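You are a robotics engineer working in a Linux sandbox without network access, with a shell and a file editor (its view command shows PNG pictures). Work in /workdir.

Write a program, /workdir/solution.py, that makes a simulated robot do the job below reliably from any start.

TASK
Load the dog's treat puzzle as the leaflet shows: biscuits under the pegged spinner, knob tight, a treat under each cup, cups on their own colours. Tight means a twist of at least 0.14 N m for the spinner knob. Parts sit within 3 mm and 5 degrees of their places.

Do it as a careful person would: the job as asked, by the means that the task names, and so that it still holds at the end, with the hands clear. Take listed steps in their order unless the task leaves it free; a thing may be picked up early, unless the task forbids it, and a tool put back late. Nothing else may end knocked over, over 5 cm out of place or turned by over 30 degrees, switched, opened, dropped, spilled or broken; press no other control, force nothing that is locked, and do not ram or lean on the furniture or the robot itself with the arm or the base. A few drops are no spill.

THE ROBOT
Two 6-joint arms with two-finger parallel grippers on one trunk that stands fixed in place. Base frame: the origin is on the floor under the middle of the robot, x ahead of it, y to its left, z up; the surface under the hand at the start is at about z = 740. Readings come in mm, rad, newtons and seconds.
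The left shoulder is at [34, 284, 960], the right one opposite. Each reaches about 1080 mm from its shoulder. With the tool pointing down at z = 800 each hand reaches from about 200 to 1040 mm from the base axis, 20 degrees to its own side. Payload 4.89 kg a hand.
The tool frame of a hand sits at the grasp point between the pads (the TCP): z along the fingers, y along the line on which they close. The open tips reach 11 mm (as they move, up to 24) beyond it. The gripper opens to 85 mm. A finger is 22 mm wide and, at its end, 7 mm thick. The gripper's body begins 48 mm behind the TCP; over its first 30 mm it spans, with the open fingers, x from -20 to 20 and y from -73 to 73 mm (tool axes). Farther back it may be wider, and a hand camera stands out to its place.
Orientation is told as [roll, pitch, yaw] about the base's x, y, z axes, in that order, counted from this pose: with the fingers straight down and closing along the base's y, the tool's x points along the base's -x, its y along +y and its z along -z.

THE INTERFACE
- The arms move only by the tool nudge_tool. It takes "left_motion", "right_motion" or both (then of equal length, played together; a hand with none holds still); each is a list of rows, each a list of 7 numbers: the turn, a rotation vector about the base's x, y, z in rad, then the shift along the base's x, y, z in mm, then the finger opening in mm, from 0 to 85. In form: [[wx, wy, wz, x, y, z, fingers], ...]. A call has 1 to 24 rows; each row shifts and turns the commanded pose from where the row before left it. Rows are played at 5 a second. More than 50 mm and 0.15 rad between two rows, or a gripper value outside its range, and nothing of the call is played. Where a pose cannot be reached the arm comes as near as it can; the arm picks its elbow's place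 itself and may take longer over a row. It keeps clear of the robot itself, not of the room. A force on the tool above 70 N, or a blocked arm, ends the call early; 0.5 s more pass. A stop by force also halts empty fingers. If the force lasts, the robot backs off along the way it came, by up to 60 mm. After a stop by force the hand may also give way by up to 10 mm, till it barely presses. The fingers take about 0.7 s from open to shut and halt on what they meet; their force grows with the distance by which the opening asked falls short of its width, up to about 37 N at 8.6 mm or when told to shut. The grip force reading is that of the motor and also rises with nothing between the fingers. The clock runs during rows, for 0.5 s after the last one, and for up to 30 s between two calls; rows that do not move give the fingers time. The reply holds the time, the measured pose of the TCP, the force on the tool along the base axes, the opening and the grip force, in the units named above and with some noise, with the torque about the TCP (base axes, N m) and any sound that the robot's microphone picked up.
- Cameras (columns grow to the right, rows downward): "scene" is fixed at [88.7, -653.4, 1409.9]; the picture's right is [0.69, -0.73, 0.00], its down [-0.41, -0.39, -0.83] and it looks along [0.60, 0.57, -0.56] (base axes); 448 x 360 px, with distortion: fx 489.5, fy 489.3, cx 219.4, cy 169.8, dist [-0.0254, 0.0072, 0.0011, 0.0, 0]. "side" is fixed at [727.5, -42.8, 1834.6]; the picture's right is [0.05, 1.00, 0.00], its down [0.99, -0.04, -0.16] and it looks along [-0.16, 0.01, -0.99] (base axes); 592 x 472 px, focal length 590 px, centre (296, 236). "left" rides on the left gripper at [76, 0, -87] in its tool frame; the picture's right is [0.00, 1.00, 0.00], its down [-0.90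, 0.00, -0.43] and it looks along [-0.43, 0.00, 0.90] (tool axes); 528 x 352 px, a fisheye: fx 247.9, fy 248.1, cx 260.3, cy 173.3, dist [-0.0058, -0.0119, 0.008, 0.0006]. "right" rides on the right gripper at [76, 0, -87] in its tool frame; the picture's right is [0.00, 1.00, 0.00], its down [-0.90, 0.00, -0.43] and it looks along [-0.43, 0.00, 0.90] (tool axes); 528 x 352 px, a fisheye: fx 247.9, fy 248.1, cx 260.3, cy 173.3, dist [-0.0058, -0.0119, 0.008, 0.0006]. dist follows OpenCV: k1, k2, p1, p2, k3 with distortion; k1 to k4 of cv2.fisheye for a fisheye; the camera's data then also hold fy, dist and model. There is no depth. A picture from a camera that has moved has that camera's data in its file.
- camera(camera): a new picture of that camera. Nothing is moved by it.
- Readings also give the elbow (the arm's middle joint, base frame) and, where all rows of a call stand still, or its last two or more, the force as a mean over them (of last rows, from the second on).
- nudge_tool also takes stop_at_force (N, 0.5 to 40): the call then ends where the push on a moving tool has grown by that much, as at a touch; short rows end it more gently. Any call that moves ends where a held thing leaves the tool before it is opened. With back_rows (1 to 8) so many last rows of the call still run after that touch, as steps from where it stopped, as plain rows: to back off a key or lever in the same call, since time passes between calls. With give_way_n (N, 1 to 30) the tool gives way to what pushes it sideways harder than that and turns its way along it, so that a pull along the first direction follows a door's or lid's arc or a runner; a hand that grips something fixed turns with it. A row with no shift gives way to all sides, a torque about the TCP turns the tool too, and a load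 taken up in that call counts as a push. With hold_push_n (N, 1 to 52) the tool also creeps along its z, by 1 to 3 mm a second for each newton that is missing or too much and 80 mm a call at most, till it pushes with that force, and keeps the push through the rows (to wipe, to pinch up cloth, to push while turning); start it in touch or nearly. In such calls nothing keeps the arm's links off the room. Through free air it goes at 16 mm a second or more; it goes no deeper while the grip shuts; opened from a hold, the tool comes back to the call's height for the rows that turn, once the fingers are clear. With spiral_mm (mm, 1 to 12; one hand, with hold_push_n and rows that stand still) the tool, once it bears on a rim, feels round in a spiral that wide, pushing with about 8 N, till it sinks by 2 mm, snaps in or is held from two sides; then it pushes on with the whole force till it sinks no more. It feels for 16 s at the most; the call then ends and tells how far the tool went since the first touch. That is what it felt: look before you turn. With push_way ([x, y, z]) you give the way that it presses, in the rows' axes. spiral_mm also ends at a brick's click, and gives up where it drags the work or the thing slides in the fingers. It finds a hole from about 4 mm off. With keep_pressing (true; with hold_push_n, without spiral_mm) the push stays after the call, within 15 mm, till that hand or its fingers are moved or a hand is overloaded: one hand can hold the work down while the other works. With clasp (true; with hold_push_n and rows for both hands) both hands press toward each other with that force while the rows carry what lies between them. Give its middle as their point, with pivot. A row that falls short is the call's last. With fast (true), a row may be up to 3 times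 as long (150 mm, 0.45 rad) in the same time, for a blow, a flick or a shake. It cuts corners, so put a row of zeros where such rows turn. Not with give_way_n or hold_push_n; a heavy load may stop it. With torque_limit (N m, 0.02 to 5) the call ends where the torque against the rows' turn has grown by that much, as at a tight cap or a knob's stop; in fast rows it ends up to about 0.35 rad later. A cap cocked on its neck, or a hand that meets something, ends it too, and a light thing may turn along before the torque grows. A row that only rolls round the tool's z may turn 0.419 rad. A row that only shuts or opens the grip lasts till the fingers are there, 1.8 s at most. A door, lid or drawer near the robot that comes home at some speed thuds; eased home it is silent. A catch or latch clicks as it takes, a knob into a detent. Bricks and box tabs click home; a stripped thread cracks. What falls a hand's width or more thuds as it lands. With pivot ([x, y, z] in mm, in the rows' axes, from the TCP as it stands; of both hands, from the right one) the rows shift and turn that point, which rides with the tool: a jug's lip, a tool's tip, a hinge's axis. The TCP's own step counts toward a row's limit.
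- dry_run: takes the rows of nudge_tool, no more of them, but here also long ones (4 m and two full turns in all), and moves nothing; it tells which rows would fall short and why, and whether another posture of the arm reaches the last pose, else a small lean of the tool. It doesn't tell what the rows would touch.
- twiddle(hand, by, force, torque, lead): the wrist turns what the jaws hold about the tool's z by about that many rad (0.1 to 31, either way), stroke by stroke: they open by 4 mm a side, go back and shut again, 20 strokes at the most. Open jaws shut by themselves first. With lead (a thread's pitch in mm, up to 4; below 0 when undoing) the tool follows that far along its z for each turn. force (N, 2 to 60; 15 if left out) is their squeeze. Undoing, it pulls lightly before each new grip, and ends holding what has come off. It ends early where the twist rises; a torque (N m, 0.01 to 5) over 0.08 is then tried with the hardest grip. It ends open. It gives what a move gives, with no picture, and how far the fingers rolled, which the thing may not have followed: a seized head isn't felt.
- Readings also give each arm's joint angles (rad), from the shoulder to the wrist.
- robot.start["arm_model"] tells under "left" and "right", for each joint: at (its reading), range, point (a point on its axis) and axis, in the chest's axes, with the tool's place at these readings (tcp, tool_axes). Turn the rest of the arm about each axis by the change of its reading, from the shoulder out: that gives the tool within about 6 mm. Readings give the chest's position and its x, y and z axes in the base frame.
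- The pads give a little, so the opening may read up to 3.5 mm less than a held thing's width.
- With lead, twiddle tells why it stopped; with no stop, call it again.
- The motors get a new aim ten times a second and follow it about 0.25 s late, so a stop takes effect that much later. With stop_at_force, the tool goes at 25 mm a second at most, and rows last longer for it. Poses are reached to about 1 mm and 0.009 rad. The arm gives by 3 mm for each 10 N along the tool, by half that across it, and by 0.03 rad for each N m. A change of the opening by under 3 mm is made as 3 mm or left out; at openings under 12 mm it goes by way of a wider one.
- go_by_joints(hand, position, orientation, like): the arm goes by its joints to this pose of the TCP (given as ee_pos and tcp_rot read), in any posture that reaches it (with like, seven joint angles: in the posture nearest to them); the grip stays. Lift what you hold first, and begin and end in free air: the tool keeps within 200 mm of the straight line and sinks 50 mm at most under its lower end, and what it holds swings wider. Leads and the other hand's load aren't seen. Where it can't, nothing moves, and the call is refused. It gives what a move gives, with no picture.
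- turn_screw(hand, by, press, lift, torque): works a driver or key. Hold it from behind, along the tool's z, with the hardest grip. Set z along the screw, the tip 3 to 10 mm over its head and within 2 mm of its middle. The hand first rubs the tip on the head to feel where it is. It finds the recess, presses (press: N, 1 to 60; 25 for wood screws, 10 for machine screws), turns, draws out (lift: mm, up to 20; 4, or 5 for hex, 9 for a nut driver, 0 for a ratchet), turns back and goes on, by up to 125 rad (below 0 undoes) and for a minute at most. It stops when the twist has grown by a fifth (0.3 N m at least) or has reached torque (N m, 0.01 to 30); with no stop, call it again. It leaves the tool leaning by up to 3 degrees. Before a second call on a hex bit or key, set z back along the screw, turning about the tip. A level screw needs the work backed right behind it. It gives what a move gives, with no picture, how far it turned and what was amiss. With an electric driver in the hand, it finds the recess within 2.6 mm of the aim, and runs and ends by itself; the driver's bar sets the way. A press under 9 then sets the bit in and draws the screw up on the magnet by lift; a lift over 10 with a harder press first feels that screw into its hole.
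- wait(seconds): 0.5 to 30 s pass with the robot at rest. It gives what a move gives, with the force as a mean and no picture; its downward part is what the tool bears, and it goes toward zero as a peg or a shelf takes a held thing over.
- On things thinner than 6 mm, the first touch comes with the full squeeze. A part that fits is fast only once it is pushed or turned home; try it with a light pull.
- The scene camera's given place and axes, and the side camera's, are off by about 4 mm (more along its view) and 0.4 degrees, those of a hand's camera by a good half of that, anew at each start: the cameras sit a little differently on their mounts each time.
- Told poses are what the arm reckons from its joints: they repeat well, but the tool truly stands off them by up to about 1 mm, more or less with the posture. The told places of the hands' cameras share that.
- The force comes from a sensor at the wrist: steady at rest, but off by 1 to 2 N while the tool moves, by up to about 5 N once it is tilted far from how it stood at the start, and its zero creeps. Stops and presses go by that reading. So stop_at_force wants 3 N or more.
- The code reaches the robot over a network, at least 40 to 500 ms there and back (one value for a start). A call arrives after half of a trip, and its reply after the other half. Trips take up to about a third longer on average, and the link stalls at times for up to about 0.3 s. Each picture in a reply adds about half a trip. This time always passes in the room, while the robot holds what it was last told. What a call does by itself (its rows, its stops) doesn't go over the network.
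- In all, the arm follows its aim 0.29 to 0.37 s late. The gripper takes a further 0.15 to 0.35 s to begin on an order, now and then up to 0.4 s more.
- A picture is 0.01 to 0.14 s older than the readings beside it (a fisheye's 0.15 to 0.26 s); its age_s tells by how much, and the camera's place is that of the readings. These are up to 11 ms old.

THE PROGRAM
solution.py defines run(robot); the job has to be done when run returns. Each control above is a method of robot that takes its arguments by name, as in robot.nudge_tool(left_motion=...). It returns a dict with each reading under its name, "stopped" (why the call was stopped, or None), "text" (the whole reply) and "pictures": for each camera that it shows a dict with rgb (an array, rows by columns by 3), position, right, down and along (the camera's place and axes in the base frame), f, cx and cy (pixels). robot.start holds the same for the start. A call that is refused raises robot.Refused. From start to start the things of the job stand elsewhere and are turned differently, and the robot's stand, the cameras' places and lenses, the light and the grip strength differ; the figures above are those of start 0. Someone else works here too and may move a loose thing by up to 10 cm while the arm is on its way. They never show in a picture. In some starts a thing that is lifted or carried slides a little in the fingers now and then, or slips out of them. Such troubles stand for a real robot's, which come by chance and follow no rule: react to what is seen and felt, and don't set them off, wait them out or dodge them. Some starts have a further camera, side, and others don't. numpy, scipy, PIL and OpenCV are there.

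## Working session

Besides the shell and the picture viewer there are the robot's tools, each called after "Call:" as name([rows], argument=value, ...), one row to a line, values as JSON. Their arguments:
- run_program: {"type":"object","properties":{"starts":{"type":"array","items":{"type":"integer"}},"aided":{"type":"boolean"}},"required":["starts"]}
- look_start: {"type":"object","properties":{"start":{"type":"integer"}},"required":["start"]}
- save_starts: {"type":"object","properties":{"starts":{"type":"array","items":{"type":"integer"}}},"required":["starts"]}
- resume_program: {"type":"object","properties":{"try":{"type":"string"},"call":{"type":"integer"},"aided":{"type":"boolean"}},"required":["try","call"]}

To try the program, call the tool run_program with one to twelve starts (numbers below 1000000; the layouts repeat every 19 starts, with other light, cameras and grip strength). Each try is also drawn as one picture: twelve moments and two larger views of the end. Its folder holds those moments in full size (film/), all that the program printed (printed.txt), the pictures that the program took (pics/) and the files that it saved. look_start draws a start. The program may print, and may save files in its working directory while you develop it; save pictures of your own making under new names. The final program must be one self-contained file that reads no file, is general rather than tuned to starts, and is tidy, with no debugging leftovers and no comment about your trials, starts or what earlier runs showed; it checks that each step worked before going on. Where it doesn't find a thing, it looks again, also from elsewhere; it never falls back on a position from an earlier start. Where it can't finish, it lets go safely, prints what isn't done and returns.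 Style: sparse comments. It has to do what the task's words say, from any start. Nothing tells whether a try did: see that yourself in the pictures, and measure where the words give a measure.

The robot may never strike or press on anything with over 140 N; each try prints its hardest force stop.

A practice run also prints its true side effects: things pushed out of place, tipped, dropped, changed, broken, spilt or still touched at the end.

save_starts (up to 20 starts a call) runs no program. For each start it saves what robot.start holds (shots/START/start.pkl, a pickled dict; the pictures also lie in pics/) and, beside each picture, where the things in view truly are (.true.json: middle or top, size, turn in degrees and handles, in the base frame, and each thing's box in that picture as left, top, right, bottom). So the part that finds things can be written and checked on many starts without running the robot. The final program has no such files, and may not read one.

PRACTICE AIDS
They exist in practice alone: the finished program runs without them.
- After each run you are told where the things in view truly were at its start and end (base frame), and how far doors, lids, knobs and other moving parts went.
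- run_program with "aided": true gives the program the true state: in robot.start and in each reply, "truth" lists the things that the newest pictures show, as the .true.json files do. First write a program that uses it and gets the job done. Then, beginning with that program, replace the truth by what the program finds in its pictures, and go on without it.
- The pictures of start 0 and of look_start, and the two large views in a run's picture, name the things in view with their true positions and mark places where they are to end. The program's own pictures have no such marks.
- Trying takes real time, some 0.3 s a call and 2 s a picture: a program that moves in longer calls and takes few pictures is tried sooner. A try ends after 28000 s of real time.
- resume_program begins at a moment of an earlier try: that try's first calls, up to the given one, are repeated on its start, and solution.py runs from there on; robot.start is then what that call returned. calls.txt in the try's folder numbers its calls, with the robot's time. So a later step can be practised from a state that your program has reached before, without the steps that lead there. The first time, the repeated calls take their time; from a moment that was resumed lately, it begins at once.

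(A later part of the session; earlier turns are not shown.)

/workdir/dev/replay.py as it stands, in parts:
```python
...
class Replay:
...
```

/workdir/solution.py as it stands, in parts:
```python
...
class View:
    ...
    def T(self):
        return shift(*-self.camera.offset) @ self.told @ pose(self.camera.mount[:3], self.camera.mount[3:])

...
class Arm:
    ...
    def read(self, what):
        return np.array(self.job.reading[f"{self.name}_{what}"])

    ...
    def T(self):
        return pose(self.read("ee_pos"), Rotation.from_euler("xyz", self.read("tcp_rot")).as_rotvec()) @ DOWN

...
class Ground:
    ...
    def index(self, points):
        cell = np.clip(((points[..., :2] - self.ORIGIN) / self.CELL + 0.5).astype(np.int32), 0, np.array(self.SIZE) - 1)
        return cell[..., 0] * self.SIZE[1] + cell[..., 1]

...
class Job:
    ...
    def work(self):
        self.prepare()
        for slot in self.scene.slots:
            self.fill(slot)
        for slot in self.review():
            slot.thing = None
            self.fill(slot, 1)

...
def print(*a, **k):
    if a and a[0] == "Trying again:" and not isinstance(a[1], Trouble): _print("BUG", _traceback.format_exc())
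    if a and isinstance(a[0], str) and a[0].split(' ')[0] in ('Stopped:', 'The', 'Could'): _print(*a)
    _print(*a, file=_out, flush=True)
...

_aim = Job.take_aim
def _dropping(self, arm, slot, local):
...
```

```bash
cd /workdir/dev && cat parts/e_world.py
```

```text
# ---------------------------------------------------------------- the scene

class Thing:
    def __init__(self, kind, T, score=1.0):
        self.kind, self.shape, self.T, self.score = kind, SHAPES[kind], T, score
        self.level = False

    @property
    def at(self):
        return self.T[:3, 3]

    def solids(self):
        return [apply(self.T, solid) for solid in self.shape.solids]


class Slot:
    """A part's place on the base, and the thing that has been put there."""

    def __init__(self, kind, local):
        self.kind, self.local, self.thing = kind, local, None


class Ground:
    """Height map of everything on the table, with three widths of safety margin."""

    CELL, ORIGIN, SIZE = 1.5, np.float32([200, -800]), (800, 1070)

    def __init__(self, table, solids):
        plan = np.full(self.SIZE, table, np.float32)
        for solid in sorted(solids, key=lambda s: s[:, 2].max()):
            corners = np.round((solid[:, 1::-1] - self.ORIGIN[::-1]) / self.CELL).astype(np.int32)
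            cv2.fillConvexPoly(plan, cv2.convexHull(corners), float(solid[:, 2].max()))
        self.maps = [plan] + [cv2.dilate(plan, cv2.getStructuringElement(cv2.MORPH_ELLIPSE, (n, n))) for n in (3, 7, 15)]

    def index(self, points):
        cell = np.clip(((points[..., :2] - self.ORIGIN) / self.CELL + 0.5).astype(np.int32), 0, np.array(self.SIZE) - 1)
        return cell[..., 0] * self.SIZE[1] + cell[..., 1]

    def depth(self, points, margins=(1,)):
        """How far each set of points must rise to be above everything, for each margin."""
        index = self.index(points)
        return [(self.maps[m].ravel()[index] - points[..., 2]).max(-1) for m in margins]


class Scene:
    """Where the mat, the base and the parts were last seen."""

    def __init__(self):
        self.base = self.mat = self.holder = self.leaflet = self.leaflet_half = None
        self.base_shape = base_shape(CUPS)
        self.table = TABLE_HEIGHT
        self.things, self.slots = [], []

    def find_base(self, views):
        top = self.table + MAT_THICKNESS + BASE_HEIGHT
        base, score = best_rectangle(views, (140, 88), top, lambda c: likeness(c, "base"), np.arange(0, PI, 0.05))
        if score < 0.3:
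            raise Trouble("the puzzle base is not in view")
        fits = [fit(self.base_shape, base @ spin(a), views, UPRIGHT, COARSE) for a in (0, PI)]
        return max(fits, key=lambda pair: pair[1])[0]

    def find_fixtures(self, views):
        """Finds the base and the mat, and balances the cameras' colours on the mat."""
        rim = np.vstack([walk(oblong(140 + d, 88 + d, -BASE_HEIGHT), 8)[0] for d in (20, 35)])
        around = apply(self.find_base(views), rim)
        for camera in {view.camera for view in views}:
            rgb = np.vstack([v.sample(v.project(around)[None])[0][v.shows(v.project(around))] for v in views if v.camera is camera])
            rgb = rgb[(norm(chroma(rgb)) < 0.08) & (rgb.min(1) > 30) & (rgb.max(1) < 245)]
            if len(rgb) > 30:
                camera.balance(rgb)
        self.base = self.find_base(views)
        self.mat, _ = best_rectangle(views, MAT_HALF, self.base[2, 3] - BASE_HEIGHT, lambda c: 1 - likeness(c, "wood"), np.arange(-PI, 0, 0.02))

    def refine_fixtures(self, views, top):
        self.table = top - BASE_HEIGHT - MAT_THICKNESS
        self.mat = fit(SHAPES["mat"], raised(self.mat, top - BASE_HEIGHT), views, FLAT, COARSE)[0]
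        guesses = [self.mat @ spin(a) @ shift(*HOLDER) for a in (0, PI)]
        self.holder = Thing("holder", *max((fit(SHAPES["holder"], T, views, (3, 3) + FLAT[2:]) for T in guesses), key=lambda p: p[1]))
        # The leaflet's frame lies just before its foot; if its outline is unclear, it gets a wide berth.
        foot = self.mat @ shift(0, LEAFLET_FOOT, -MAT_THICKNESS)
        T, score = max((fit(SHAPES["leaflet"], foot @ shift(x), views, FLAT, COARSE) for x in (-30, 0, 30)), key=lambda p: p[1])
        note("leaflet", score, (inv(foot) @ T)[:3, 3], np.degrees(heading(inv(foot) @ T)))
        self.leaflet, self.leaflet_half = (T @ shift(y=-5), 215) if score > 0.45 else (foot @ shift(y=-14), 290)

    def lay_out_slots(self, views):
        """The leaflet's steps in order; each cup's place is the collar of its colour."""
        collars = []
        for at in COLLARS:
            ring = apply(self.base, circle(14.5, 9, *at))
            collars.append(max(CUPS, key=lambda c: sum((likeness(v.sample(v.project(ring)[None]), c) * v.shows(v.project(ring))).sum() for v in views)))
        if len(set(collars)) < len(CUPS):
            raise Trouble("the collars' colours are unclear")
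        self.base_shape = base_shape(collars)
        self.slots = ([Slot("biscuit", shift(x, 0, -10) @ spin(PI / 2)) for x in WELLS]
                      + [Slot("spinner", shift(POST, 0, 7)), Slot("knob", shift(POST, 0, 26)), Slot("peg", shift(PEG_HOLE, 0, 11.3))]
                      + [Slot("treat", shift(*at, 8.5)) for at in COLLARS]
                      + [Slot(colour, shift(*at, 18)) for colour, at in zip(collars, COLLARS)])

    def seat(self, slot):
        return self.base @ slot.local

    def slot_of(self, kind):
        return next(slot for slot in self.slots if slot.kind == kind)

    def lying_in(self, slot):
        """Parts of the slot's kind that have come to lie about where it is, but are not yet checked."""
        return [t for t in self.things if t.kind == slot.kind and norm((t.at - self.seat(slot)[:3, 3]) * (1, 1, 0.6)) < 10]

    def placed(self):
        return [slot.thing for slot in self.slots if slot.thing]

    def move_base(self, T):
        for thing in self.placed():
            thing.T = T @ inv(self.base) @ thing.T
        self.base = T

    def refit_base(self, views, covers=()):
        """Corrects the base's pose from nearby views; false if it is not where it was."""
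        covers = [*covers, *(solid for thing in self.placed() for solid in thing.solids())]
        T, score = fit(self.base_shape, self.base, views, (30, 30, 0.5) + FLAT[3:], (8, 4, 2, 1.5), covers=covers)
        note("base", score, (inv(self.base) @ T)[:3, 3], np.degrees(heading(inv(self.base) @ T)))
        if score > 0.55:
            self.move_base(T)
        return score > 0.55

    def floor(self, points):
        """Height of the table, mat or base under points."""
        on_mat = (abs(apply(inv(self.mat), points)[..., :2]) < MAT_HALF).all(-1)
        on_base = (abs(apply(inv(self.base), points)[..., :2]) < (140, 88)).all(-1)
        return np.where(on_base, self.table + MAT_THICKNESS + BASE_HEIGHT, self.table + MAT_THICKNESS * on_mat)

    def ground(self, without=None, loose=True):
        solids = [apply(self.mat, SHAPES["mat"].points)] + [apply(raised(self.base, self.table + MAT_THICKNESS + BASE_HEIGHT), s) for s in self.base_shape.solids]
        for thing in self.things * loose + self.placed() + [self.holder]:
            if thing and thing is not without:
                solids += thing.solids()
        for back in range(0, 128, 2):
            solids.append(apply(self.leaflet, lattice([-self.leaflet_half, self.leaflet_half], [back, 215], [LEAFLET_SLOPE * back + 5])))
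        return Ground(self.table, solids)

    def printed(self, eye, ray):
        """Whether a line of sight ends on or behind the leaflet."""
        near, far = apply(inv(self.leaflet), [eye, eye + ray])
        normal = np.array([0, LEAFLET_SLOPE, -1])
        x, _, z = near - (far - near) * (near @ normal) / ((far - near) @ normal)
        return abs(x) < self.leaflet_half + 10 and 25 < z < near[2]

    def sightings(self, kind, view):
        """Rays of the patches in a view that could be a loose part of this kind, with their places."""
        least, most = SILHOUETTES[kind]
        found = []
        for ray, solid_angle, cut in view.blobs(kind, 3 if view.eye[2] - self.table > 300 else 5):
            if ray[2] > -0.45:
                continue
            at = view.eye + ray * (self.table + 20 - view.eye[2]) / ray[2]
            x, y, _ = apply(inv(self.mat), [at])[0]
            area = solid_angle * norm(at - view.eye) ** 2
            if self.printed(view.eye, ray) or abs(x) > MAT_HALF[0] + 250 or not -MAT_HALF[1] - 80 < y < MAT_HALF[1] + 250:
                continue
            # Over the base, a part may lie high up on others and look larger.
            high = view.eye + ray * (self.table + 85 - view.eye[2]) / ray[2]
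            over_base = (abs(apply(inv(self.base), [high])[0, :2]) < (160, 108)).all()
            if least * (0.3 if cut else 0.5) < area and solid_angle * norm((high if over_base else at) - view.eye) ** 2 < 1.6 * most:
                taken = [thing.at for thing in self.placed() if thing.kind == kind] + [self.holder.at]
                if kind == "knob":
                    taken.append(apply(self.base, [(POST, 0, 14)])[0])
                if kind == "biscuit" or kind in CUPS and area < 1.3 * least:
                    taken += list(apply(self.base, [(*collar, 5) for collar in COLLARS]))
                if all(norm(np.cross(point - view.eye, ray)) > 9 for point in taken):
                    found.append((view, ray, at, cut))
        return found

    def candidates(self, kind, views, known):
        """Known parts seen again, and points where another seems to be with the views that show it best."""
        left = sorted((s for view in views for s in self.sightings(kind, view)), key=lambda s: (s[3], norm(s[2] - s[0].eye)))
        reach = 40 if kind == "spinner" else 14
        again, new = [], []
        for thing in known:
            middle = thing.at + 8 * (kind == "peg") * thing.T[:3, 2]
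            others = [s for s in left if norm(np.cross(middle - s[0].eye, s[1])) > (1.5 * reach if s[3] else 0.6 * reach)]
            again += [thing] * (len(others) < len(left))
            left = others
        while left:
            group, (view, ray, at, cut) = [left[0]], left[0]
            line = view.eye + np.outer((self.table + np.arange(5, 100, 3) - view.eye[2]) / ray[2], ray)
            for other in views:
                gaps = [(norm(np.cross(line - other.eye, s[1])).min(), i) for i, s in enumerate(left) if s[0] is other]
                if other is not view and gaps and min(gaps)[0] < reach:
                    group.append(left[min(gaps)[1]])
            left = [s for s in left if not any(s is member for member in group)]
            across = [(np.eye(3) - np.outer(s[1], s[1])) * (0.1 if s[3] else 1) for s in group]
            at = np.linalg.solve(sum(across) + 0.005 * np.eye(3), sum(A @ s[0].eye for A, s in zip(across, group)) + 0.005 * at)
            showing = sorted((v for v in views if v.shows(v.project(at + circle(6, 0, n=6))).all()), key=lambda v: norm(v.eye - at))
            if len(showing) > cut:
                new.append((at, showing[:3]))
        return again, new

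    def identify(self, kind, at, views):
        ground = self.ground(loose=False)

        def unrest(points):
            return max(np.percentile(self.floor(points) - points[:, 2], 98), -ground.depth(points, (0,))[0] - 1)

        T, score = recognise(kind, at, views, unrest)
        if kind in REVERSIBLE and T[2, 2] < 0:
            T = T @ OVER
        note("  seen", kind, T[:3, 3], T[2, 2], score)
        return Thing(kind, T, score)

    def update(self, views, wanted=None):
        """Brings the list of loose parts up to date with what the views show."""
        seen = []
        for kind in {slot.kind: None for slot in self.slots if not slot.thing}:
            again, new = self.candidates(kind, views, [t for t in self.things if t.kind == kind and t is not wanted])
            seen += again + [self.identify(kind, *candidate) for candidate in new]
        seen = [thing for thing in seen if thing.score > 0.42 and -5 < thing.at[2] - self.table < 115]
        seen.sort(key=lambda thing: -thing.score - thing.shape.core / 100)
        for thing in self.things:
            ring = thing.at + circle(25, 0, n=8)
            plain = sum(v.shows(v.project(ring)).all() and unit(v.eye - thing.at)[2] > 0.75 for v in views)
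            if thing is not wanted and plain < 2:
                seen.append(thing)
        self.things = []
        for thing in seen:
            others = self.things + [t for t in self.placed() if t.kind != "treat" or thing.kind not in CUPS] + [self.holder]
            apart = all(norm(thing.at - t.at) > 0.85 * (thing.shape.core + t.shape.core) for t in others)
            if apart and sum(t.kind == thing.kind for t in others) <= COUNTS[thing.kind]:
                self.things.append(thing)

    def settle(self, thing):
        """Sets a part that rests flat on the mat or the table to that surface's known height."""
        axis, lying = thing.T[:3, 2], thing.kind == "treat" and abs(thing.T[2, 2]) < 0.2
        if lying:
            rest = pose(turn=np.cross(axis, unit(axis * [1, 1, 0]))) @ shift(*-thing.at) @ thing.T
        else:
            rest = spin(heading(thing.T))
        floors = self.floor(apply(thing.T, lattice([0], [0], [-7, 7]) if lying else thing.shape.points))
        z = floors.max() - apply(rest, thing.shape.points)[:, 2].min()
        if (lying or axis[2] > np.cos(0.17 if np.ptp(floors) == 0 else 0.06)) and abs(thing.at[2] - z) < 3.5:
            thing.T, thing.level = shift(*thing.at[:2], z) @ rest, not lying
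```

Call:
run_program(starts=[93,94,96,98,99,101], aided=true)

```text
start 93: the program ran to its end; ended at 1270 s after 586 calls; force stops 0; side effects: none; picture: runs/038_start93/film.png
truly, at the start (base frame, mm): treat puzzle base middle [790.0, 110.0, 775.0], turned -90.0 degrees; bone biscuit middle [650.0, 388.0, 756.0], turned 65.0 degrees; bone biscuit middle [712.0, 489.0, 756.0], turned -134.0 degrees; bone spinner middle [828.0, 476.0, 755.0], turned -132.0 degrees; lock peg middle [921.0, 152.0, 772.0], turned 99.0 degrees; round treat middle [919.0, -138.0, 756.0], turned 53.0 degrees; red paw cup middle [761.0, -277.0, 765.0], turned -166.0 degrees; round treat middle [828.0, -122.0, 756.0], turned 171.0 degrees; orange paw cup middle [649.0, 41.0, 766.0], turned 136.0 degrees; round treat middle [727.0, -214.0, 756.0], turned 149.0 degrees; blue paw cup middle [627.0, -124.0, 764.0], turned -17.0 degrees; spinner knob middle [837.0, 342.0, 759.0], turned 70.0 degrees; grey feeding mat middle [780.0, 110.0, 754.0], turned -90.0 degrees
truly, at the end (base frame, mm): treat puzzle base middle [790.0, 110.0, 775.0], turned -90.0 degrees; bone biscuit middle [791.0, 207.0, 766.0], turned -4.0 degrees; bone biscuit middle [790.0, 94.0, 766.0], turned 180.0 degrees; bone spinner middle [790.0, 150.0, 783.0], turned 90.0 degrees; lock peg middle [790.0, 118.0, 787.0], turned 170.0 degrees; round treat middle [789.0, 13.0, 784.0], turned 55.0 degrees; red paw cup middle [734.0, 12.0, 794.0], turned -90.0 degrees; round treat middle [845.0, 11.0, 784.0], turned 170.0 degrees; orange paw cup middle [790.0, 12.0, 794.0], turned -90.0 degrees; round treat middle [734.0, 12.0, 784.0], turned 176.0 degrees; blue paw cup middle [845.0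, 11.0, 794.0], turned -90.0 degrees; spinner knob middle [790.0, 150.0, 802.0], turned 18.0 degrees
The puzzle is loaded.
calls 586 pics 169

start 94: the program ran to its end; ended at 1172 s after 487 calls; force stops 0; side effects: none; picture: runs/038_start94/film.png
truly, at the start (base frame, mm): treat puzzle base middle [840.0, -40.0, 775.0], turned -90.0 degrees; bone biscuit middle [973.0, -64.0, 756.0], turned 103.0 degrees; bone biscuit middle [756.0, 282.0, 756.0], turned 66.0 degrees; bone spinner middle [890.0, 285.0, 755.0], turned -120.0 degrees; lock peg middle [792.0, -414.0, 772.0], turned 124.0 degrees; round treat middle [675.0, -304.0, 748.0], turned 105.0 degrees; red paw cup middle [844.0, -397.0, 766.0], turned -100.0 degrees; round treat middle [674.0, -169.0, 751.0], turned -53.0 degrees; orange paw cup middle [689.0, -110.0, 766.0], turned -90.0 degrees; round treat middle [956.0, -282.0, 756.0], turned -147.0 degrees; blue paw cup middle [788.0, -295.0, 766.0], turned 171.0 degrees; spinner knob middle [809.0, 139.0, 759.0], turned 14.0 degrees
truly, at the end (base frame, mm): treat puzzle base middle [840.0, -40.0, 775.0], turned -90.0 degrees; bone biscuit middle [840.0, -57.0, 766.0], turned -179.0 degrees; bone biscuit middle [841.0, 54.0, 766.0], turned 2.0 degrees; bone spinner middle [840.0, -1.0, 783.0], turned 90.0 degrees; lock peg middle [840.0, -33.0, 787.0], turned -138.0 degrees; round treat middle [784.0, -138.0, 784.0], turned 120.0 degrees; red paw cup middle [785.0, -138.0, 794.0], turned -90.0 degrees; round treat middle [840.0, -139.0, 784.0], turned -44.0 degrees; orange paw cup middle [840.0, -138.0, 794.0], turned -90.0 degrees; round treat middle [896.0, -138.0, 784.0], turned -129.0 degrees; blue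 paw cup middle [895.0, -138.0, 794.0], turned -90.0 degrees; spinner knob middle [840.0, 0.0, 802.0], turned 45.0 degrees
The puzzle is loaded.
calls 487 pics 136

start 96: the program ran to its end; ended at 1228 s after 529 calls; force stops 0; side effects: none; picture: runs/038_start96/film.png
truly, at the start (base frame, mm): treat puzzle base middle [835.0, 133.0, 775.0], turned -89.0 degrees; bone biscuit middle [685.0, 126.0, 756.0], turned 151.0 degrees; bone biscuit middle [714.0, 430.0, 756.0], turned -138.0 degrees; bone spinner middle [867.0, 468.0, 755.0], turned -166.0 degrees; lock peg middle [900.0, -228.0, 772.0], turned 59.0 degrees; round treat middle [748.0, -234.0, 756.0], turned 119.0 degrees; red paw cup middle [917.0, -120.0, 766.0], turned 41.0 degrees; round treat middle [771.0, -165.0, 756.0], turned 39.0 degrees; orange paw cup middle [668.0, -146.0, 762.0], turned 114.0 degrees; round treat middle [945.0, -228.0, 756.0], turned 114.0 degrees; blue paw cup middle [837.0, -230.0, 766.0], turned -2.0 degrees; spinner knob middle [696.0, 485.0, 759.0], turned -107.0 degrees; grey feeding mat middle [825.0, 133.0, 754.0], turned -89.0 degrees
truly, at the end (base frame, mm): treat puzzle base middle [835.0, 133.0, 775.0], turned -89.0 degrees; bone biscuit middle [833.0, 230.0, 766.0], turned -1.0 degrees; bone biscuit middle [837.0, 117.0, 766.0], turned -179.0 degrees; bone spinner middle [835.0, 173.0, 783.0], turned 91.0 degrees; lock peg middle [836.0, 141.0, 787.0], turned 146.0 degrees; round treat middle [838.0, 35.0, 784.0], turned 138.0 degrees; red paw cup middle [782.0, 34.0, 794.0], turned -88.0 degrees; round treat middle [892.0, 37.0, 784.0], turned 64.0 degrees; orange paw cup middle [839.0, 35.0, 794.0], turned -88.0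 degrees; round treat middle [783.0, 34.0, 784.0], turned -159.0 degrees; blue paw cup middle [893.0, 37.0, 794.0], turned -89.0 degrees; spinner knob middle [834.0, 173.0, 802.0], turned -150.0 degrees
The puzzle is loaded.
calls 529 pics 144

start 98: the program ran to its end; ended at 1027 s after 479 calls; force stops 0; side effects: none; picture: runs/038_start98/film.png
truly, at the start (base frame, mm): treat puzzle base middle [841.0, 3.0, 775.0], turned -90.0 degrees; bone biscuit middle [791.0, 231.0, 756.0], turned -165.0 degrees; bone biscuit middle [956.0, 314.0, 756.0], turned -130.0 degrees; bone spinner middle [679.0, 214.0, 754.0], turned -92.0 degrees; lock peg middle [963.0, 134.0, 772.0], turned 178.0 degrees; round treat middle [687.0, -294.0, 756.0], turned 180.0 degrees; red paw cup middle [702.0, -102.0, 766.0], turned 72.0 degrees; round treat middle [902.0, -206.0, 756.0], turned -113.0 degrees; orange paw cup middle [717.0, -362.0, 766.0], turned 162.0 degrees; round treat middle [721.0, -10.0, 756.0], turned 37.0 degrees; blue paw cup middle [929.0, -327.0, 766.0], turned 35.0 degrees; spinner knob middle [713.0, 93.0, 759.0], turned 13.0 degrees; grey feeding mat middle [831.0, 3.0, 754.0], turned -90.0 degrees
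truly, at the end (base frame, mm): treat puzzle base middle [841.0, 3.0, 775.0], turned -90.0 degrees; bone biscuit middle [841.0, 100.0, 766.0], turned 179.0 degrees; bone biscuit middle [841.0, -12.0, 766.0], turned 179.0 degrees; bone spinner middle [841.0, 44.0, 783.0], turned -90.0 degrees; lock peg middle [841.0, 12.0, 787.0], turned -82.0 degrees; round treat middle [784.0, -96.0, 784.0], turned -169.0 degrees; red paw cup middle [786.0, -94.0, 794.0], turned -90.0 degrees; round treat middle [894.0, -95.0, 784.0], turned -86.0 degrees; orange paw cup middle [839.0, -95.0, 794.0], turned -90.0 degrees; round treat middle [840.0, -95.0, 784.0], turned 35.0 degrees; blue paw cup middle [896.0, -96.0, 794.0], turned -90.0 degrees; spinner knob middle [841.0, 43.0, 802.0], turned 102.0 degrees
The puzzle is loaded.
calls 479 pics 138

start 99: the program ran to its end; ended at 1004 s after 487 calls; force stops 0; side effects: none; picture: runs/038_start99/film.png
truly, at the start (base frame, mm): treat puzzle base middle [790.0, 10.0, 775.0], turned -90.0 degrees; bone biscuit middle [923.0, -17.0, 756.0], turned -65.0 degrees; bone biscuit middle [667.0, 299.0, 756.0], turned -61.0 degrees; bone spinner middle [858.0, 265.0, 755.0], turned 2.0 degrees; lock peg middle [764.0, -266.0, 772.0], turned 137.0 degrees; round treat middle [671.0, -281.0, 756.0], turned 63.0 degrees; red paw cup middle [622.0, -370.0, 762.0], turned -134.0 degrees; round treat middle [623.0, -123.0, 750.0], turned -88.0 degrees; orange paw cup middle [614.0, -224.0, 762.0], turned 40.0 degrees; round treat middle [914.0, -285.0, 756.0], turned -34.0 degrees; blue paw cup middle [714.0, -175.0, 766.0], turned 78.0 degrees; spinner knob middle [669.0, 224.0, 759.0], turned -138.0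 degrees
truly, at the end (base frame, mm): treat puzzle base middle [790.0, 10.0, 775.0], turned -90.0 degrees; bone biscuit middle [792.0, -7.0, 766.0], turned 0.0 degrees; bone biscuit middle [790.0, 106.0, 766.0], turned -180.0 degrees; bone spinner middle [790.0, 50.0, 783.0], turned -90.0 degrees; lock peg middle [790.0, 18.0, 787.0], turned -129.0 degrees; round treat middle [790.0, -88.0, 784.0], turned 38.0 degrees; red paw cup middle [736.0, -88.0, 794.0], turned -89.0 degrees; round treat middle [735.0, -88.0, 784.0], turned -148.0 degrees; orange paw cup middle [790.0, -88.0, 794.0], turned -90.0 degrees; round treat middle [844.0, -88.0, 784.0], turned 103.0 degrees; blue paw cup middle [845.0, -88.0, 794.0], turned -90.0 degrees; spinner knob middle [790.0, 50.0, 802.0], turned 161.0 degrees
The puzzle is loaded.
calls 487 pics 137

start 101: the program ran to its end; ended at 1070 s after 470 calls; force stops 0; side effects: none; picture: runs/038_start101/film.png
truly, at the start (base frame, mm): treat puzzle base middle [789.0, 68.0, 775.0], turned -90.0 degrees; bone biscuit middle [734.0, 442.0, 756.0], turned 25.0 degrees; bone biscuit middle [808.0, 253.0, 756.0], turned -29.0 degrees; bone spinner middle [900.0, 384.0, 755.0], turned -136.0 degrees; lock peg middle [750.0, -119.0, 772.0], turned 140.0 degrees; round treat middle [867.0, -292.0, 756.0], turned 135.0 degrees; red paw cup middle [919.0, -248.0, 766.0], turned -6.0 degrees; round treat middle [658.0, -88.0, 756.0], turned 114.0 degrees; orange paw cup middle [804.0, -128.0, 766.0], turned 79.0 degrees; round treat middle [805.0, -242.0, 756.0], turned -42.0 degrees; blue paw cup middle [620.0, 87.0, 763.0], turned 80.0 degrees; spinner knob middle [673.0, 391.0, 759.0], turned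 32.0 degrees; grey feeding mat middle [779.0, 68.0, 754.0], turned -90.0 degrees
truly, at the end (base frame, mm): treat puzzle base middle [789.0, 68.0, 775.0], turned -90.0 degrees; bone biscuit middle [789.0, 51.0, 766.0], turned 1.0 degrees; bone biscuit middle [791.0, 165.0, 766.0], turned 178.0 degrees; bone spinner middle [790.0, 108.0, 783.0], turned 90.0 degrees; lock peg middle [790.0, 76.0, 787.0], turned -51.0 degrees; round treat middle [733.0, -28.0, 784.0], turned -150.0 degrees; red paw cup middle [733.0, -30.0, 794.0], turned -90.0 degrees; round treat middle [844.0, -29.0, 784.0], turned 116.0 degrees; orange paw cup middle [788.0, -29.0, 794.0], turned -90.0 degrees; round treat middle [788.0, -31.0, 784.0], turned -32.0 degrees; blue paw cup middle [843.0, -30.0, 794.0], turned -91.0 degrees; spinner knob middle [790.0, 108.0, 802.0], turned 26.0 degrees
The puzzle is loaded.
calls 470 pics 137
```

```bash
cd /workdir && for s in 93 94 96 98 99 101; do echo "== $s"; grep -E "DROP|dislodge|pushed|Trying|Stopped|^move|drag touch" runs/038_start$s/notes.txt | cut -c1-150 | grep -vE "direct" ; done
```

```text
== 93
DROP biscuit [939.19  17.24 779.28] [ 0.63 -0.19 -0.75]
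Trying again: test drop
drag touch 0.25 [-0.4  0.1  0.9]
DROP knob [936.18 -17.67 779.41] [ 0.49 -0.48 -0.73]
Trying again: test drop
move knob right 8.65 relay 29.8 False [-9.34 -2.5  22.51] [ 0.42  0.11 -0.9 ]
Trying again: the knob has slid in the fingers
Trying again: the knob is not between the fingers
DROP peg [941.94 164.72 779.78] [ 0.28  0.48 -0.83]
Trying again: test drop
dislodge peg [935.25 149.71 750.42] inf
Trying again: no way to get at the peg
dislodge peg [935.27 149.4  749.95] inf
Trying again: no way to get at the peg
dislodge peg [935.77 149.78 749.57] 8.7
pushed [926.69 108.75 776.  ] [923.65 385.46 776.1 ] [926.4 383.2 775.7] [ 0.1 -0.9  0.5]
dislodge peg [939.92 184.33 747.36] 8.93
pushed [930.31 143.5  776.01] [927.65 385.5  776.1 ] [925.1 383.3 775.8] [ 0.1 -0.9  0.5]
dislodge peg [943.2  216.16 747.28] 9.15
pushed [937.12 175.14 773.8 ] [934.81 385.58 773.88] [937.1 386.6 773.4] [-0.1 -0.5 -0.6]
dislodge peg [941.   417.55 747.67] inf
drag touch -0.68 [-0.4 -0.1  0.9]
move peg left 30.01 relay 9 False [  0.    22.71 -14.48] [-0.   -0.96 -0.27]
DROP blue [934.22  28.16 782.64] [ 0.4   0.02 -0.92]
Trying again: test drop
== 94
DROP biscuit [986.28 -39.62 780.84] [ 0.59  0.35 -0.73]
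Trying again: test drop
dislodge biscuit [988.73 -29.13 748.17] inf
Trying again: no way to get at the biscuit
dislodge biscuit [988.42 -29.3  748.17] inf
Trying again: no way to get at the biscuit
drag touch -0.26 [ 0.  -0.3  1.7]
drag touch -0.11 [-0.5  0.2  1.8]
DROP knob [986.75 -14.79 780.83] [ 0.29 -0.68 -0.67]
Trying again: test drop
dislodge knob [991.7  -29.42 751.82] inf
drag touch -2.71 [ 0.8 -0.1  1.4]
move knob right 10.52 relay 29.8 False [-9.75  2.61 24.34] [ 0.55 -0.15 -0.83]
DROP orange [983.91 -60.97 779.97] [ 0.6  -0.1  -0.79]
Trying again: test drop
dislodge orange [985.24 -95.52 766.9 ] inf
drag touch -2.38 [ 1.4 -0.3  3.2]
dislodge orange [987.48 -94.54 765.12] inf
drag touch -2.36 [ 1.9 -0.2  2.7]
dislodge orange [989.25 -97.67 764.8 ] inf
drag touch -3.49 [1.9 0.  1. ]
dislodge orange [ 990.6  -108.53  764.54] inf
drag touch -3.31 [ 1.4 -0.2  1.3]
== 96
DROP biscuit [979.35 182.55 780.12] [ 0.58  0.4  -0.7 ]
Trying again: test drop
drag touch -0.11 [-0.3  1.4  2. ]
DROP knob [989.62   1.15 778.64] [ 0.5  -0.55 -0.67]
Trying again: test drop
move knob right 9.97 relay 29.8 False [-13.81  -7.97  17.99] [ 0.62  0.36 -0.7 ]
move knob left 6.92 relay 29.8 False [-3.39  3.39 18.  ] [ 0.21 -0.21 -0.96]
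DROP treat [984.46  30.41 777.41] [ 0.67 -0.13 -0.73]
Trying again: test drop
Trying again: right arm: stopped in row 18 (right hand): the held thing left the tool; the commanded pose is now the measured one
DROP red [984.85  38.31 784.82] [ 0.67 -0.08 -0.74]
Trying again: test drop
== 98
drag touch -0.39 [-0.8 -0.1  1.4]
DROP knob [989.2  172.73 782.01] [ 0.47  0.23 -0.85]
Trying again: test drop
move knob left 10.79 relay 29.8 False [ 2.74 10.21 17.96] [-0.15 -0.55 -0.83]
DROP peg [985.5   48.02 779.19] [ 0.55  0.17 -0.82]
Trying again: test drop
dislodge peg [974.63  42.39 755.89] inf
Trying again: no way to get at the peg
dislodge peg [974.15  42.6  756.56] inf
Trying again: no way to get at the peg
move peg left 25.25 relay 16 False [-11.05  19.14  17.88] [ 0.42 -0.73 -0.54]
DROP treat [ 988.44 -128.71  777.14] [ 0.25  0.66 -0.71]
Trying again: test drop
DROP blue [984.08 -95.32 779.57] [ 0.55  0.15 -0.82]
Trying again: test drop
== 99
DROP biscuit [ 936.32 -120.4   779.67] [ 0.47 -0.62 -0.63]
Trying again: test drop
drag touch -0.63 [-0.5  0.1  0.6]
DROP treat [ 933.54 -134.84  779.8 ] [ 0.68  0.01 -0.73]
Trying again: test drop
dislodge treat [ 942.42 -156.32  749.75] 6.4
pushed [ 933.06 -129.29  776.18] [ 933.28 -250.02  776.14] [ 933.2 -248.8  776.6] [0.2 1.5 0.8]
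move treat right 17.71 relay 17 False [ -1.29 -24.71   0.  ] [ 0.21  0.98 -0.  ]
move treat right 11.22 relay 20 False [  4.97 -18.55  12.33] [-0.22  0.81 -0.54]
move treat right 12.11 relay 20 False [ -0.   -13.53  18.81] [ 0.    0.43 -0.9 ]
Trying again: the fingers met something beside the treat
move treat right 11.11 relay 20 False [-4.52 16.85 16.95] [ 0.19 -0.69 -0.7 ]
DROP orange [ 935.67 -111.74  780.92] [ 0.28 -0.04 -0.96]
Trying again: test drop
== 101
DROP biscuit [936.83 103.37 780.07] [ 0.34  0.21 -0.92]
Trying again: test drop
dislodge biscuit [935.59 104.82 747.96] inf
Trying again: no way to get at the biscuit
DROP knob [939.79 193.17 779.87] [ 0.4   0.36 -0.84]
Trying again: test drop
Trying again: the knob is not between the fingers
DROP peg [936.51 -14.66 780.  ] [ 0.49  0.03 -0.87]
Trying again: test drop
Trying again: the treat has moved
DROP red [ 936.21 -102.84  779.79] [ 0.72  0.12 -0.68]
Trying again: test drop
```

```bash
cd /workdir && grep -n -A48 "DROP peg" runs/038_start93/notes.txt | cut -c1-220; cat dev/rp.py | head -50; cat dev/replay.py | head -60
```

```text
226:DROP peg [941.94 164.72 779.78] [ 0.28  0.48 -0.83]
227-Trying again: test drop
228-  [pic 78 call 271 left] peg [935, 148, 750] y-150 t96
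229-hold peg 0.0 [ 0.  0. -0.] [0. 0. 0.] 0.0
230-wide peg 0.0 [ 0.  0. -0.] [0. 0. 0.]
231-  [pic 79 call 273 left] 
232-  [pic 80 call 275 left] 
233-base 0.9 [-0.51 -0.04  0.04] -0.05
234-seated peg 0.0 [0. 0. 0.] [-0.  0.  0.]
235-seated spinner 0.91 [-0.47 -0.04  0.32] [ 0.35  0.09 -0.17]
236-  seen peg [935.3  149.44 750.18] -0.13 0.79
237-  [pic 81 call 277 left] 
238-  [pic 82 call 279 left] 
239-  seen peg [935.25 149.71 750.42] -0.1 0.75
240-dislodge peg [935.25 149.71 750.42] inf
241-Trying again: no way to get at the peg
242-  [pic 83 call 281 left] 
243-  [pic 84 call 283 left] 
244-base 0.88 [ 0.39 -0.04  0.1 ] 0.07
245-seated peg 0.0 [0. 0. 0.] [-0. -0. -0.]
246-seated spinner 0.9 [-0.42  0.03  0.38] [-0.02  0.04 -0.23]
247-  [pic 85 call 285 left] 
248-  [pic 86 call 287 left] 
249-  seen peg [935.27 149.4  749.95] -0.08 0.79
250-dislodge peg [935.27 149.4  749.95] inf
251-Trying again: no way to get at the peg
252-  [pic 87 call 289 left] 
253-  [pic 88 call 291 left] 
254-base 0.88 [-0.28 -0.26 -0.27] 0.03
255-seated peg 0.0 [0. 0. 0.] [-0. -0. -0.]
256-seated spinner 0.92 [-0.65  0.1   0.08] [-0.11  0.05 -0.24]
257-  [pic 89 call 293 left] 
258-  [pic 90 call 295 left] 
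259-  [pic 91 call 297 left] 
260-  [pic 92 call 299 left] 
261-  seen peg [935.77 149.78 749.57] -0.11 0.85
262-dislodge peg [935.77 149.78 749.57] 8.7
263-pushed [926.69 108.75 776.  ] [923.65 385.46 776.1 ] [926.4 383.2 775.7] [ 0.1 -0.9  0.5]
264-  [pic 93 call 307 left] peg [939, 183, 748] y-177 t90
265-  [pic 94 call 309 left] 
266-  seen peg [937.64 189.63 754.59] -0.08 0.75
267-  seen peg [938.45 187.31 752.48] -0.12 0.78
268-  [pic 95 call 311 left] 
269-  [pic 96 call 313 left] 
270-  seen peg [939.92 184.33 747.36] 0.02 0.75
271-dislodge peg [939.92 184.33 747.36] 8.93
272-pushed [930.31 143.5  776.01] [927.65 385.5  776.1 ] [925.1 383.3 775.8] [ 0.1 -0.9  0.5]
273-  [pic 97 call 321 left] peg [943, 215, 748] y176 t90
274-  [pic 98 call 323 left] 
"""rp.py RUN FROM: current parts on a logged run's replies; notes from call FROM on, until the calls differ."""
import sys,os,pickle,cv2,numpy as np,glob
np.set_printoptions(suppress=True,precision=2,linewidth=200)
class End(BaseException): pass
class Replay:
    class Refused(Exception): pass
    def __init__(s,run,strict):
        s.start,s.log=pickle.load(open(f'/workdir/runs/{run}/log.pkl','rb')); s.i=0; s.strict=strict
    def __getattr__(s,name):
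        def f(**kw):
            if s.i>=len(s.log): raise End()
            n,k,o=s.log[s.i]; s.i+=1
            if n!=name or set(k)!=set(kw): print('DIVERGED',s.i,n,name); raise End()
            if s.i>s.strict and name=='nudge_tool':
                key=[x for x in k if 'motion' in x][0]
                if np.abs(np.sum(k[key],0)-np.sum(kw[key],0))[3:6].max()>8: print('DIVERGED motion',s.i); raise End()
            return dict(o,pictures={c:dict(p,rgb=cv2.imdecode(p['rgb'],1)) for c,p in o['pictures'].items()})
        return f
def play(run,first,hook=None):
    g={}
    for f in sorted(glob.glob('/workdir/dev/parts/*.py')): exec(compile(open(f).read(),f,'exec'),g)
    r=Replay(run,first); n0=g['note']; g['note']=lambda *a: n0(r.i,*a) if r.i>=first else None
    job=g['Job'](r)
    if hook: hook(g,job,r)
    try: job.work()
    except End: pass
    except (g['Trouble'],g['Hopeless']) as e: print('END',e)
    return g,job,r
if __name__=='__main__': play(sys.argv[1],int(sys.argv[2]))
"""Re-runs a run's own program offline on its logged replies."""
import sys,pickle,cv2,numpy as np
class End(BaseException): pass
class Replay:
    class Refused(Exception): pass
    def __init__(s,run,stop=None):
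        s.start,s.log=pickle.load(open(f'/workdir/runs/{run}/log.pkl','rb')); s.i=0; s.stop=stop
    def __getattr__(s,name):
        def f(**kw):
            if s.i>=len(s.log) or s.i==s.stop: raise End()
            n,k,o=s.log[s.i]; s.i+=1
            if n!=name: print('DIVERGED',s.i,n,name); raise End()
            o=dict(o); o['pictures']={c:dict(p,rgb=cv2.imdecode(p['rgb'],1)) for c,p in o['pictures'].items()}
            return o
        return f
def load(run):
    g={}; src=open(f'/workdir/runs/{run}/solution.py').read().split('# ================= development')[0]; exec(compile(src,run,'exec'),g); return g
def capture(run,method,stop=None,quiet=True):
    """Deep copies of (job,args) at each call of a Job method."""
    import copy
    g=load(run); got=[]; r=Replay(run,stop); job=g['Job'](r); orig=getattr(g['Job'],method)
    if quiet: g['note']=lambda *a:None
    def hook(self,*a,**k):
        rb=self.robot; self.robot=None; got.append((r.i,*copy.deepcopy((self,a)))); self.robot=rb; return orig(self,*a,**k)
    setattr(g['Job'],method,hook)
    try: job.work()
    except (End,g['Trouble'],g['Hopeless']): pass
    return g,got,r
```

```bash
cd /workdir/dev && cat > t54.py <<'EOF'
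"""States at each dislodge of a harness run."""
import sys,os,copy,pickle
from replay import *
run=sys.argv[1]
g={}; src=open(f'/workdir/runs/{run}/solution.py').read()
main=src.split('# ================= development')[0]; tail=src[src.index('_aim = Job.take_aim'):]
exec(compile(main+tail,run,'exec'),g); g['note']=lambda *a:None; g['print']=lambda *a:None
r=Replay(run); job=g['Job'](r); got=[]; orig=g['Job'].dislodge
def hook(self,thing):
    sc=self.scene
    got.append(dict(i=r.i,attempt=self.attempt,thing=(thing.kind,thing.T.copy()),things=[(t.kind,t.T.copy()) for t in sc.things if t is not thing],
      placed=[(s.kind,s.local,s.thing.T.copy() if s.thing else None) for s in sc.slots],fix=(sc.base,sc.mat,sc.leaflet,sc.leaflet_half,sc.holder.T,sc.table),start=r.start))
    return orig(self,thing)
g['Job'].dislodge=hook
try: job.work()
except End: pass
pickle.dump(got,open(f'/tmp/dis_{run}.pkl','wb')); print(run,len(got))
EOF
nproc; for s in 93 94 98 101; do (timeout 560 python t54.py 038_start$s > /tmp/t54_$s.out 2>&1 &) ; done; sleep 240; cat /tmp/t54_*.out
```

```text
2
038_start101 1
038_start93 6
038_start94 7
038_start98 2
```

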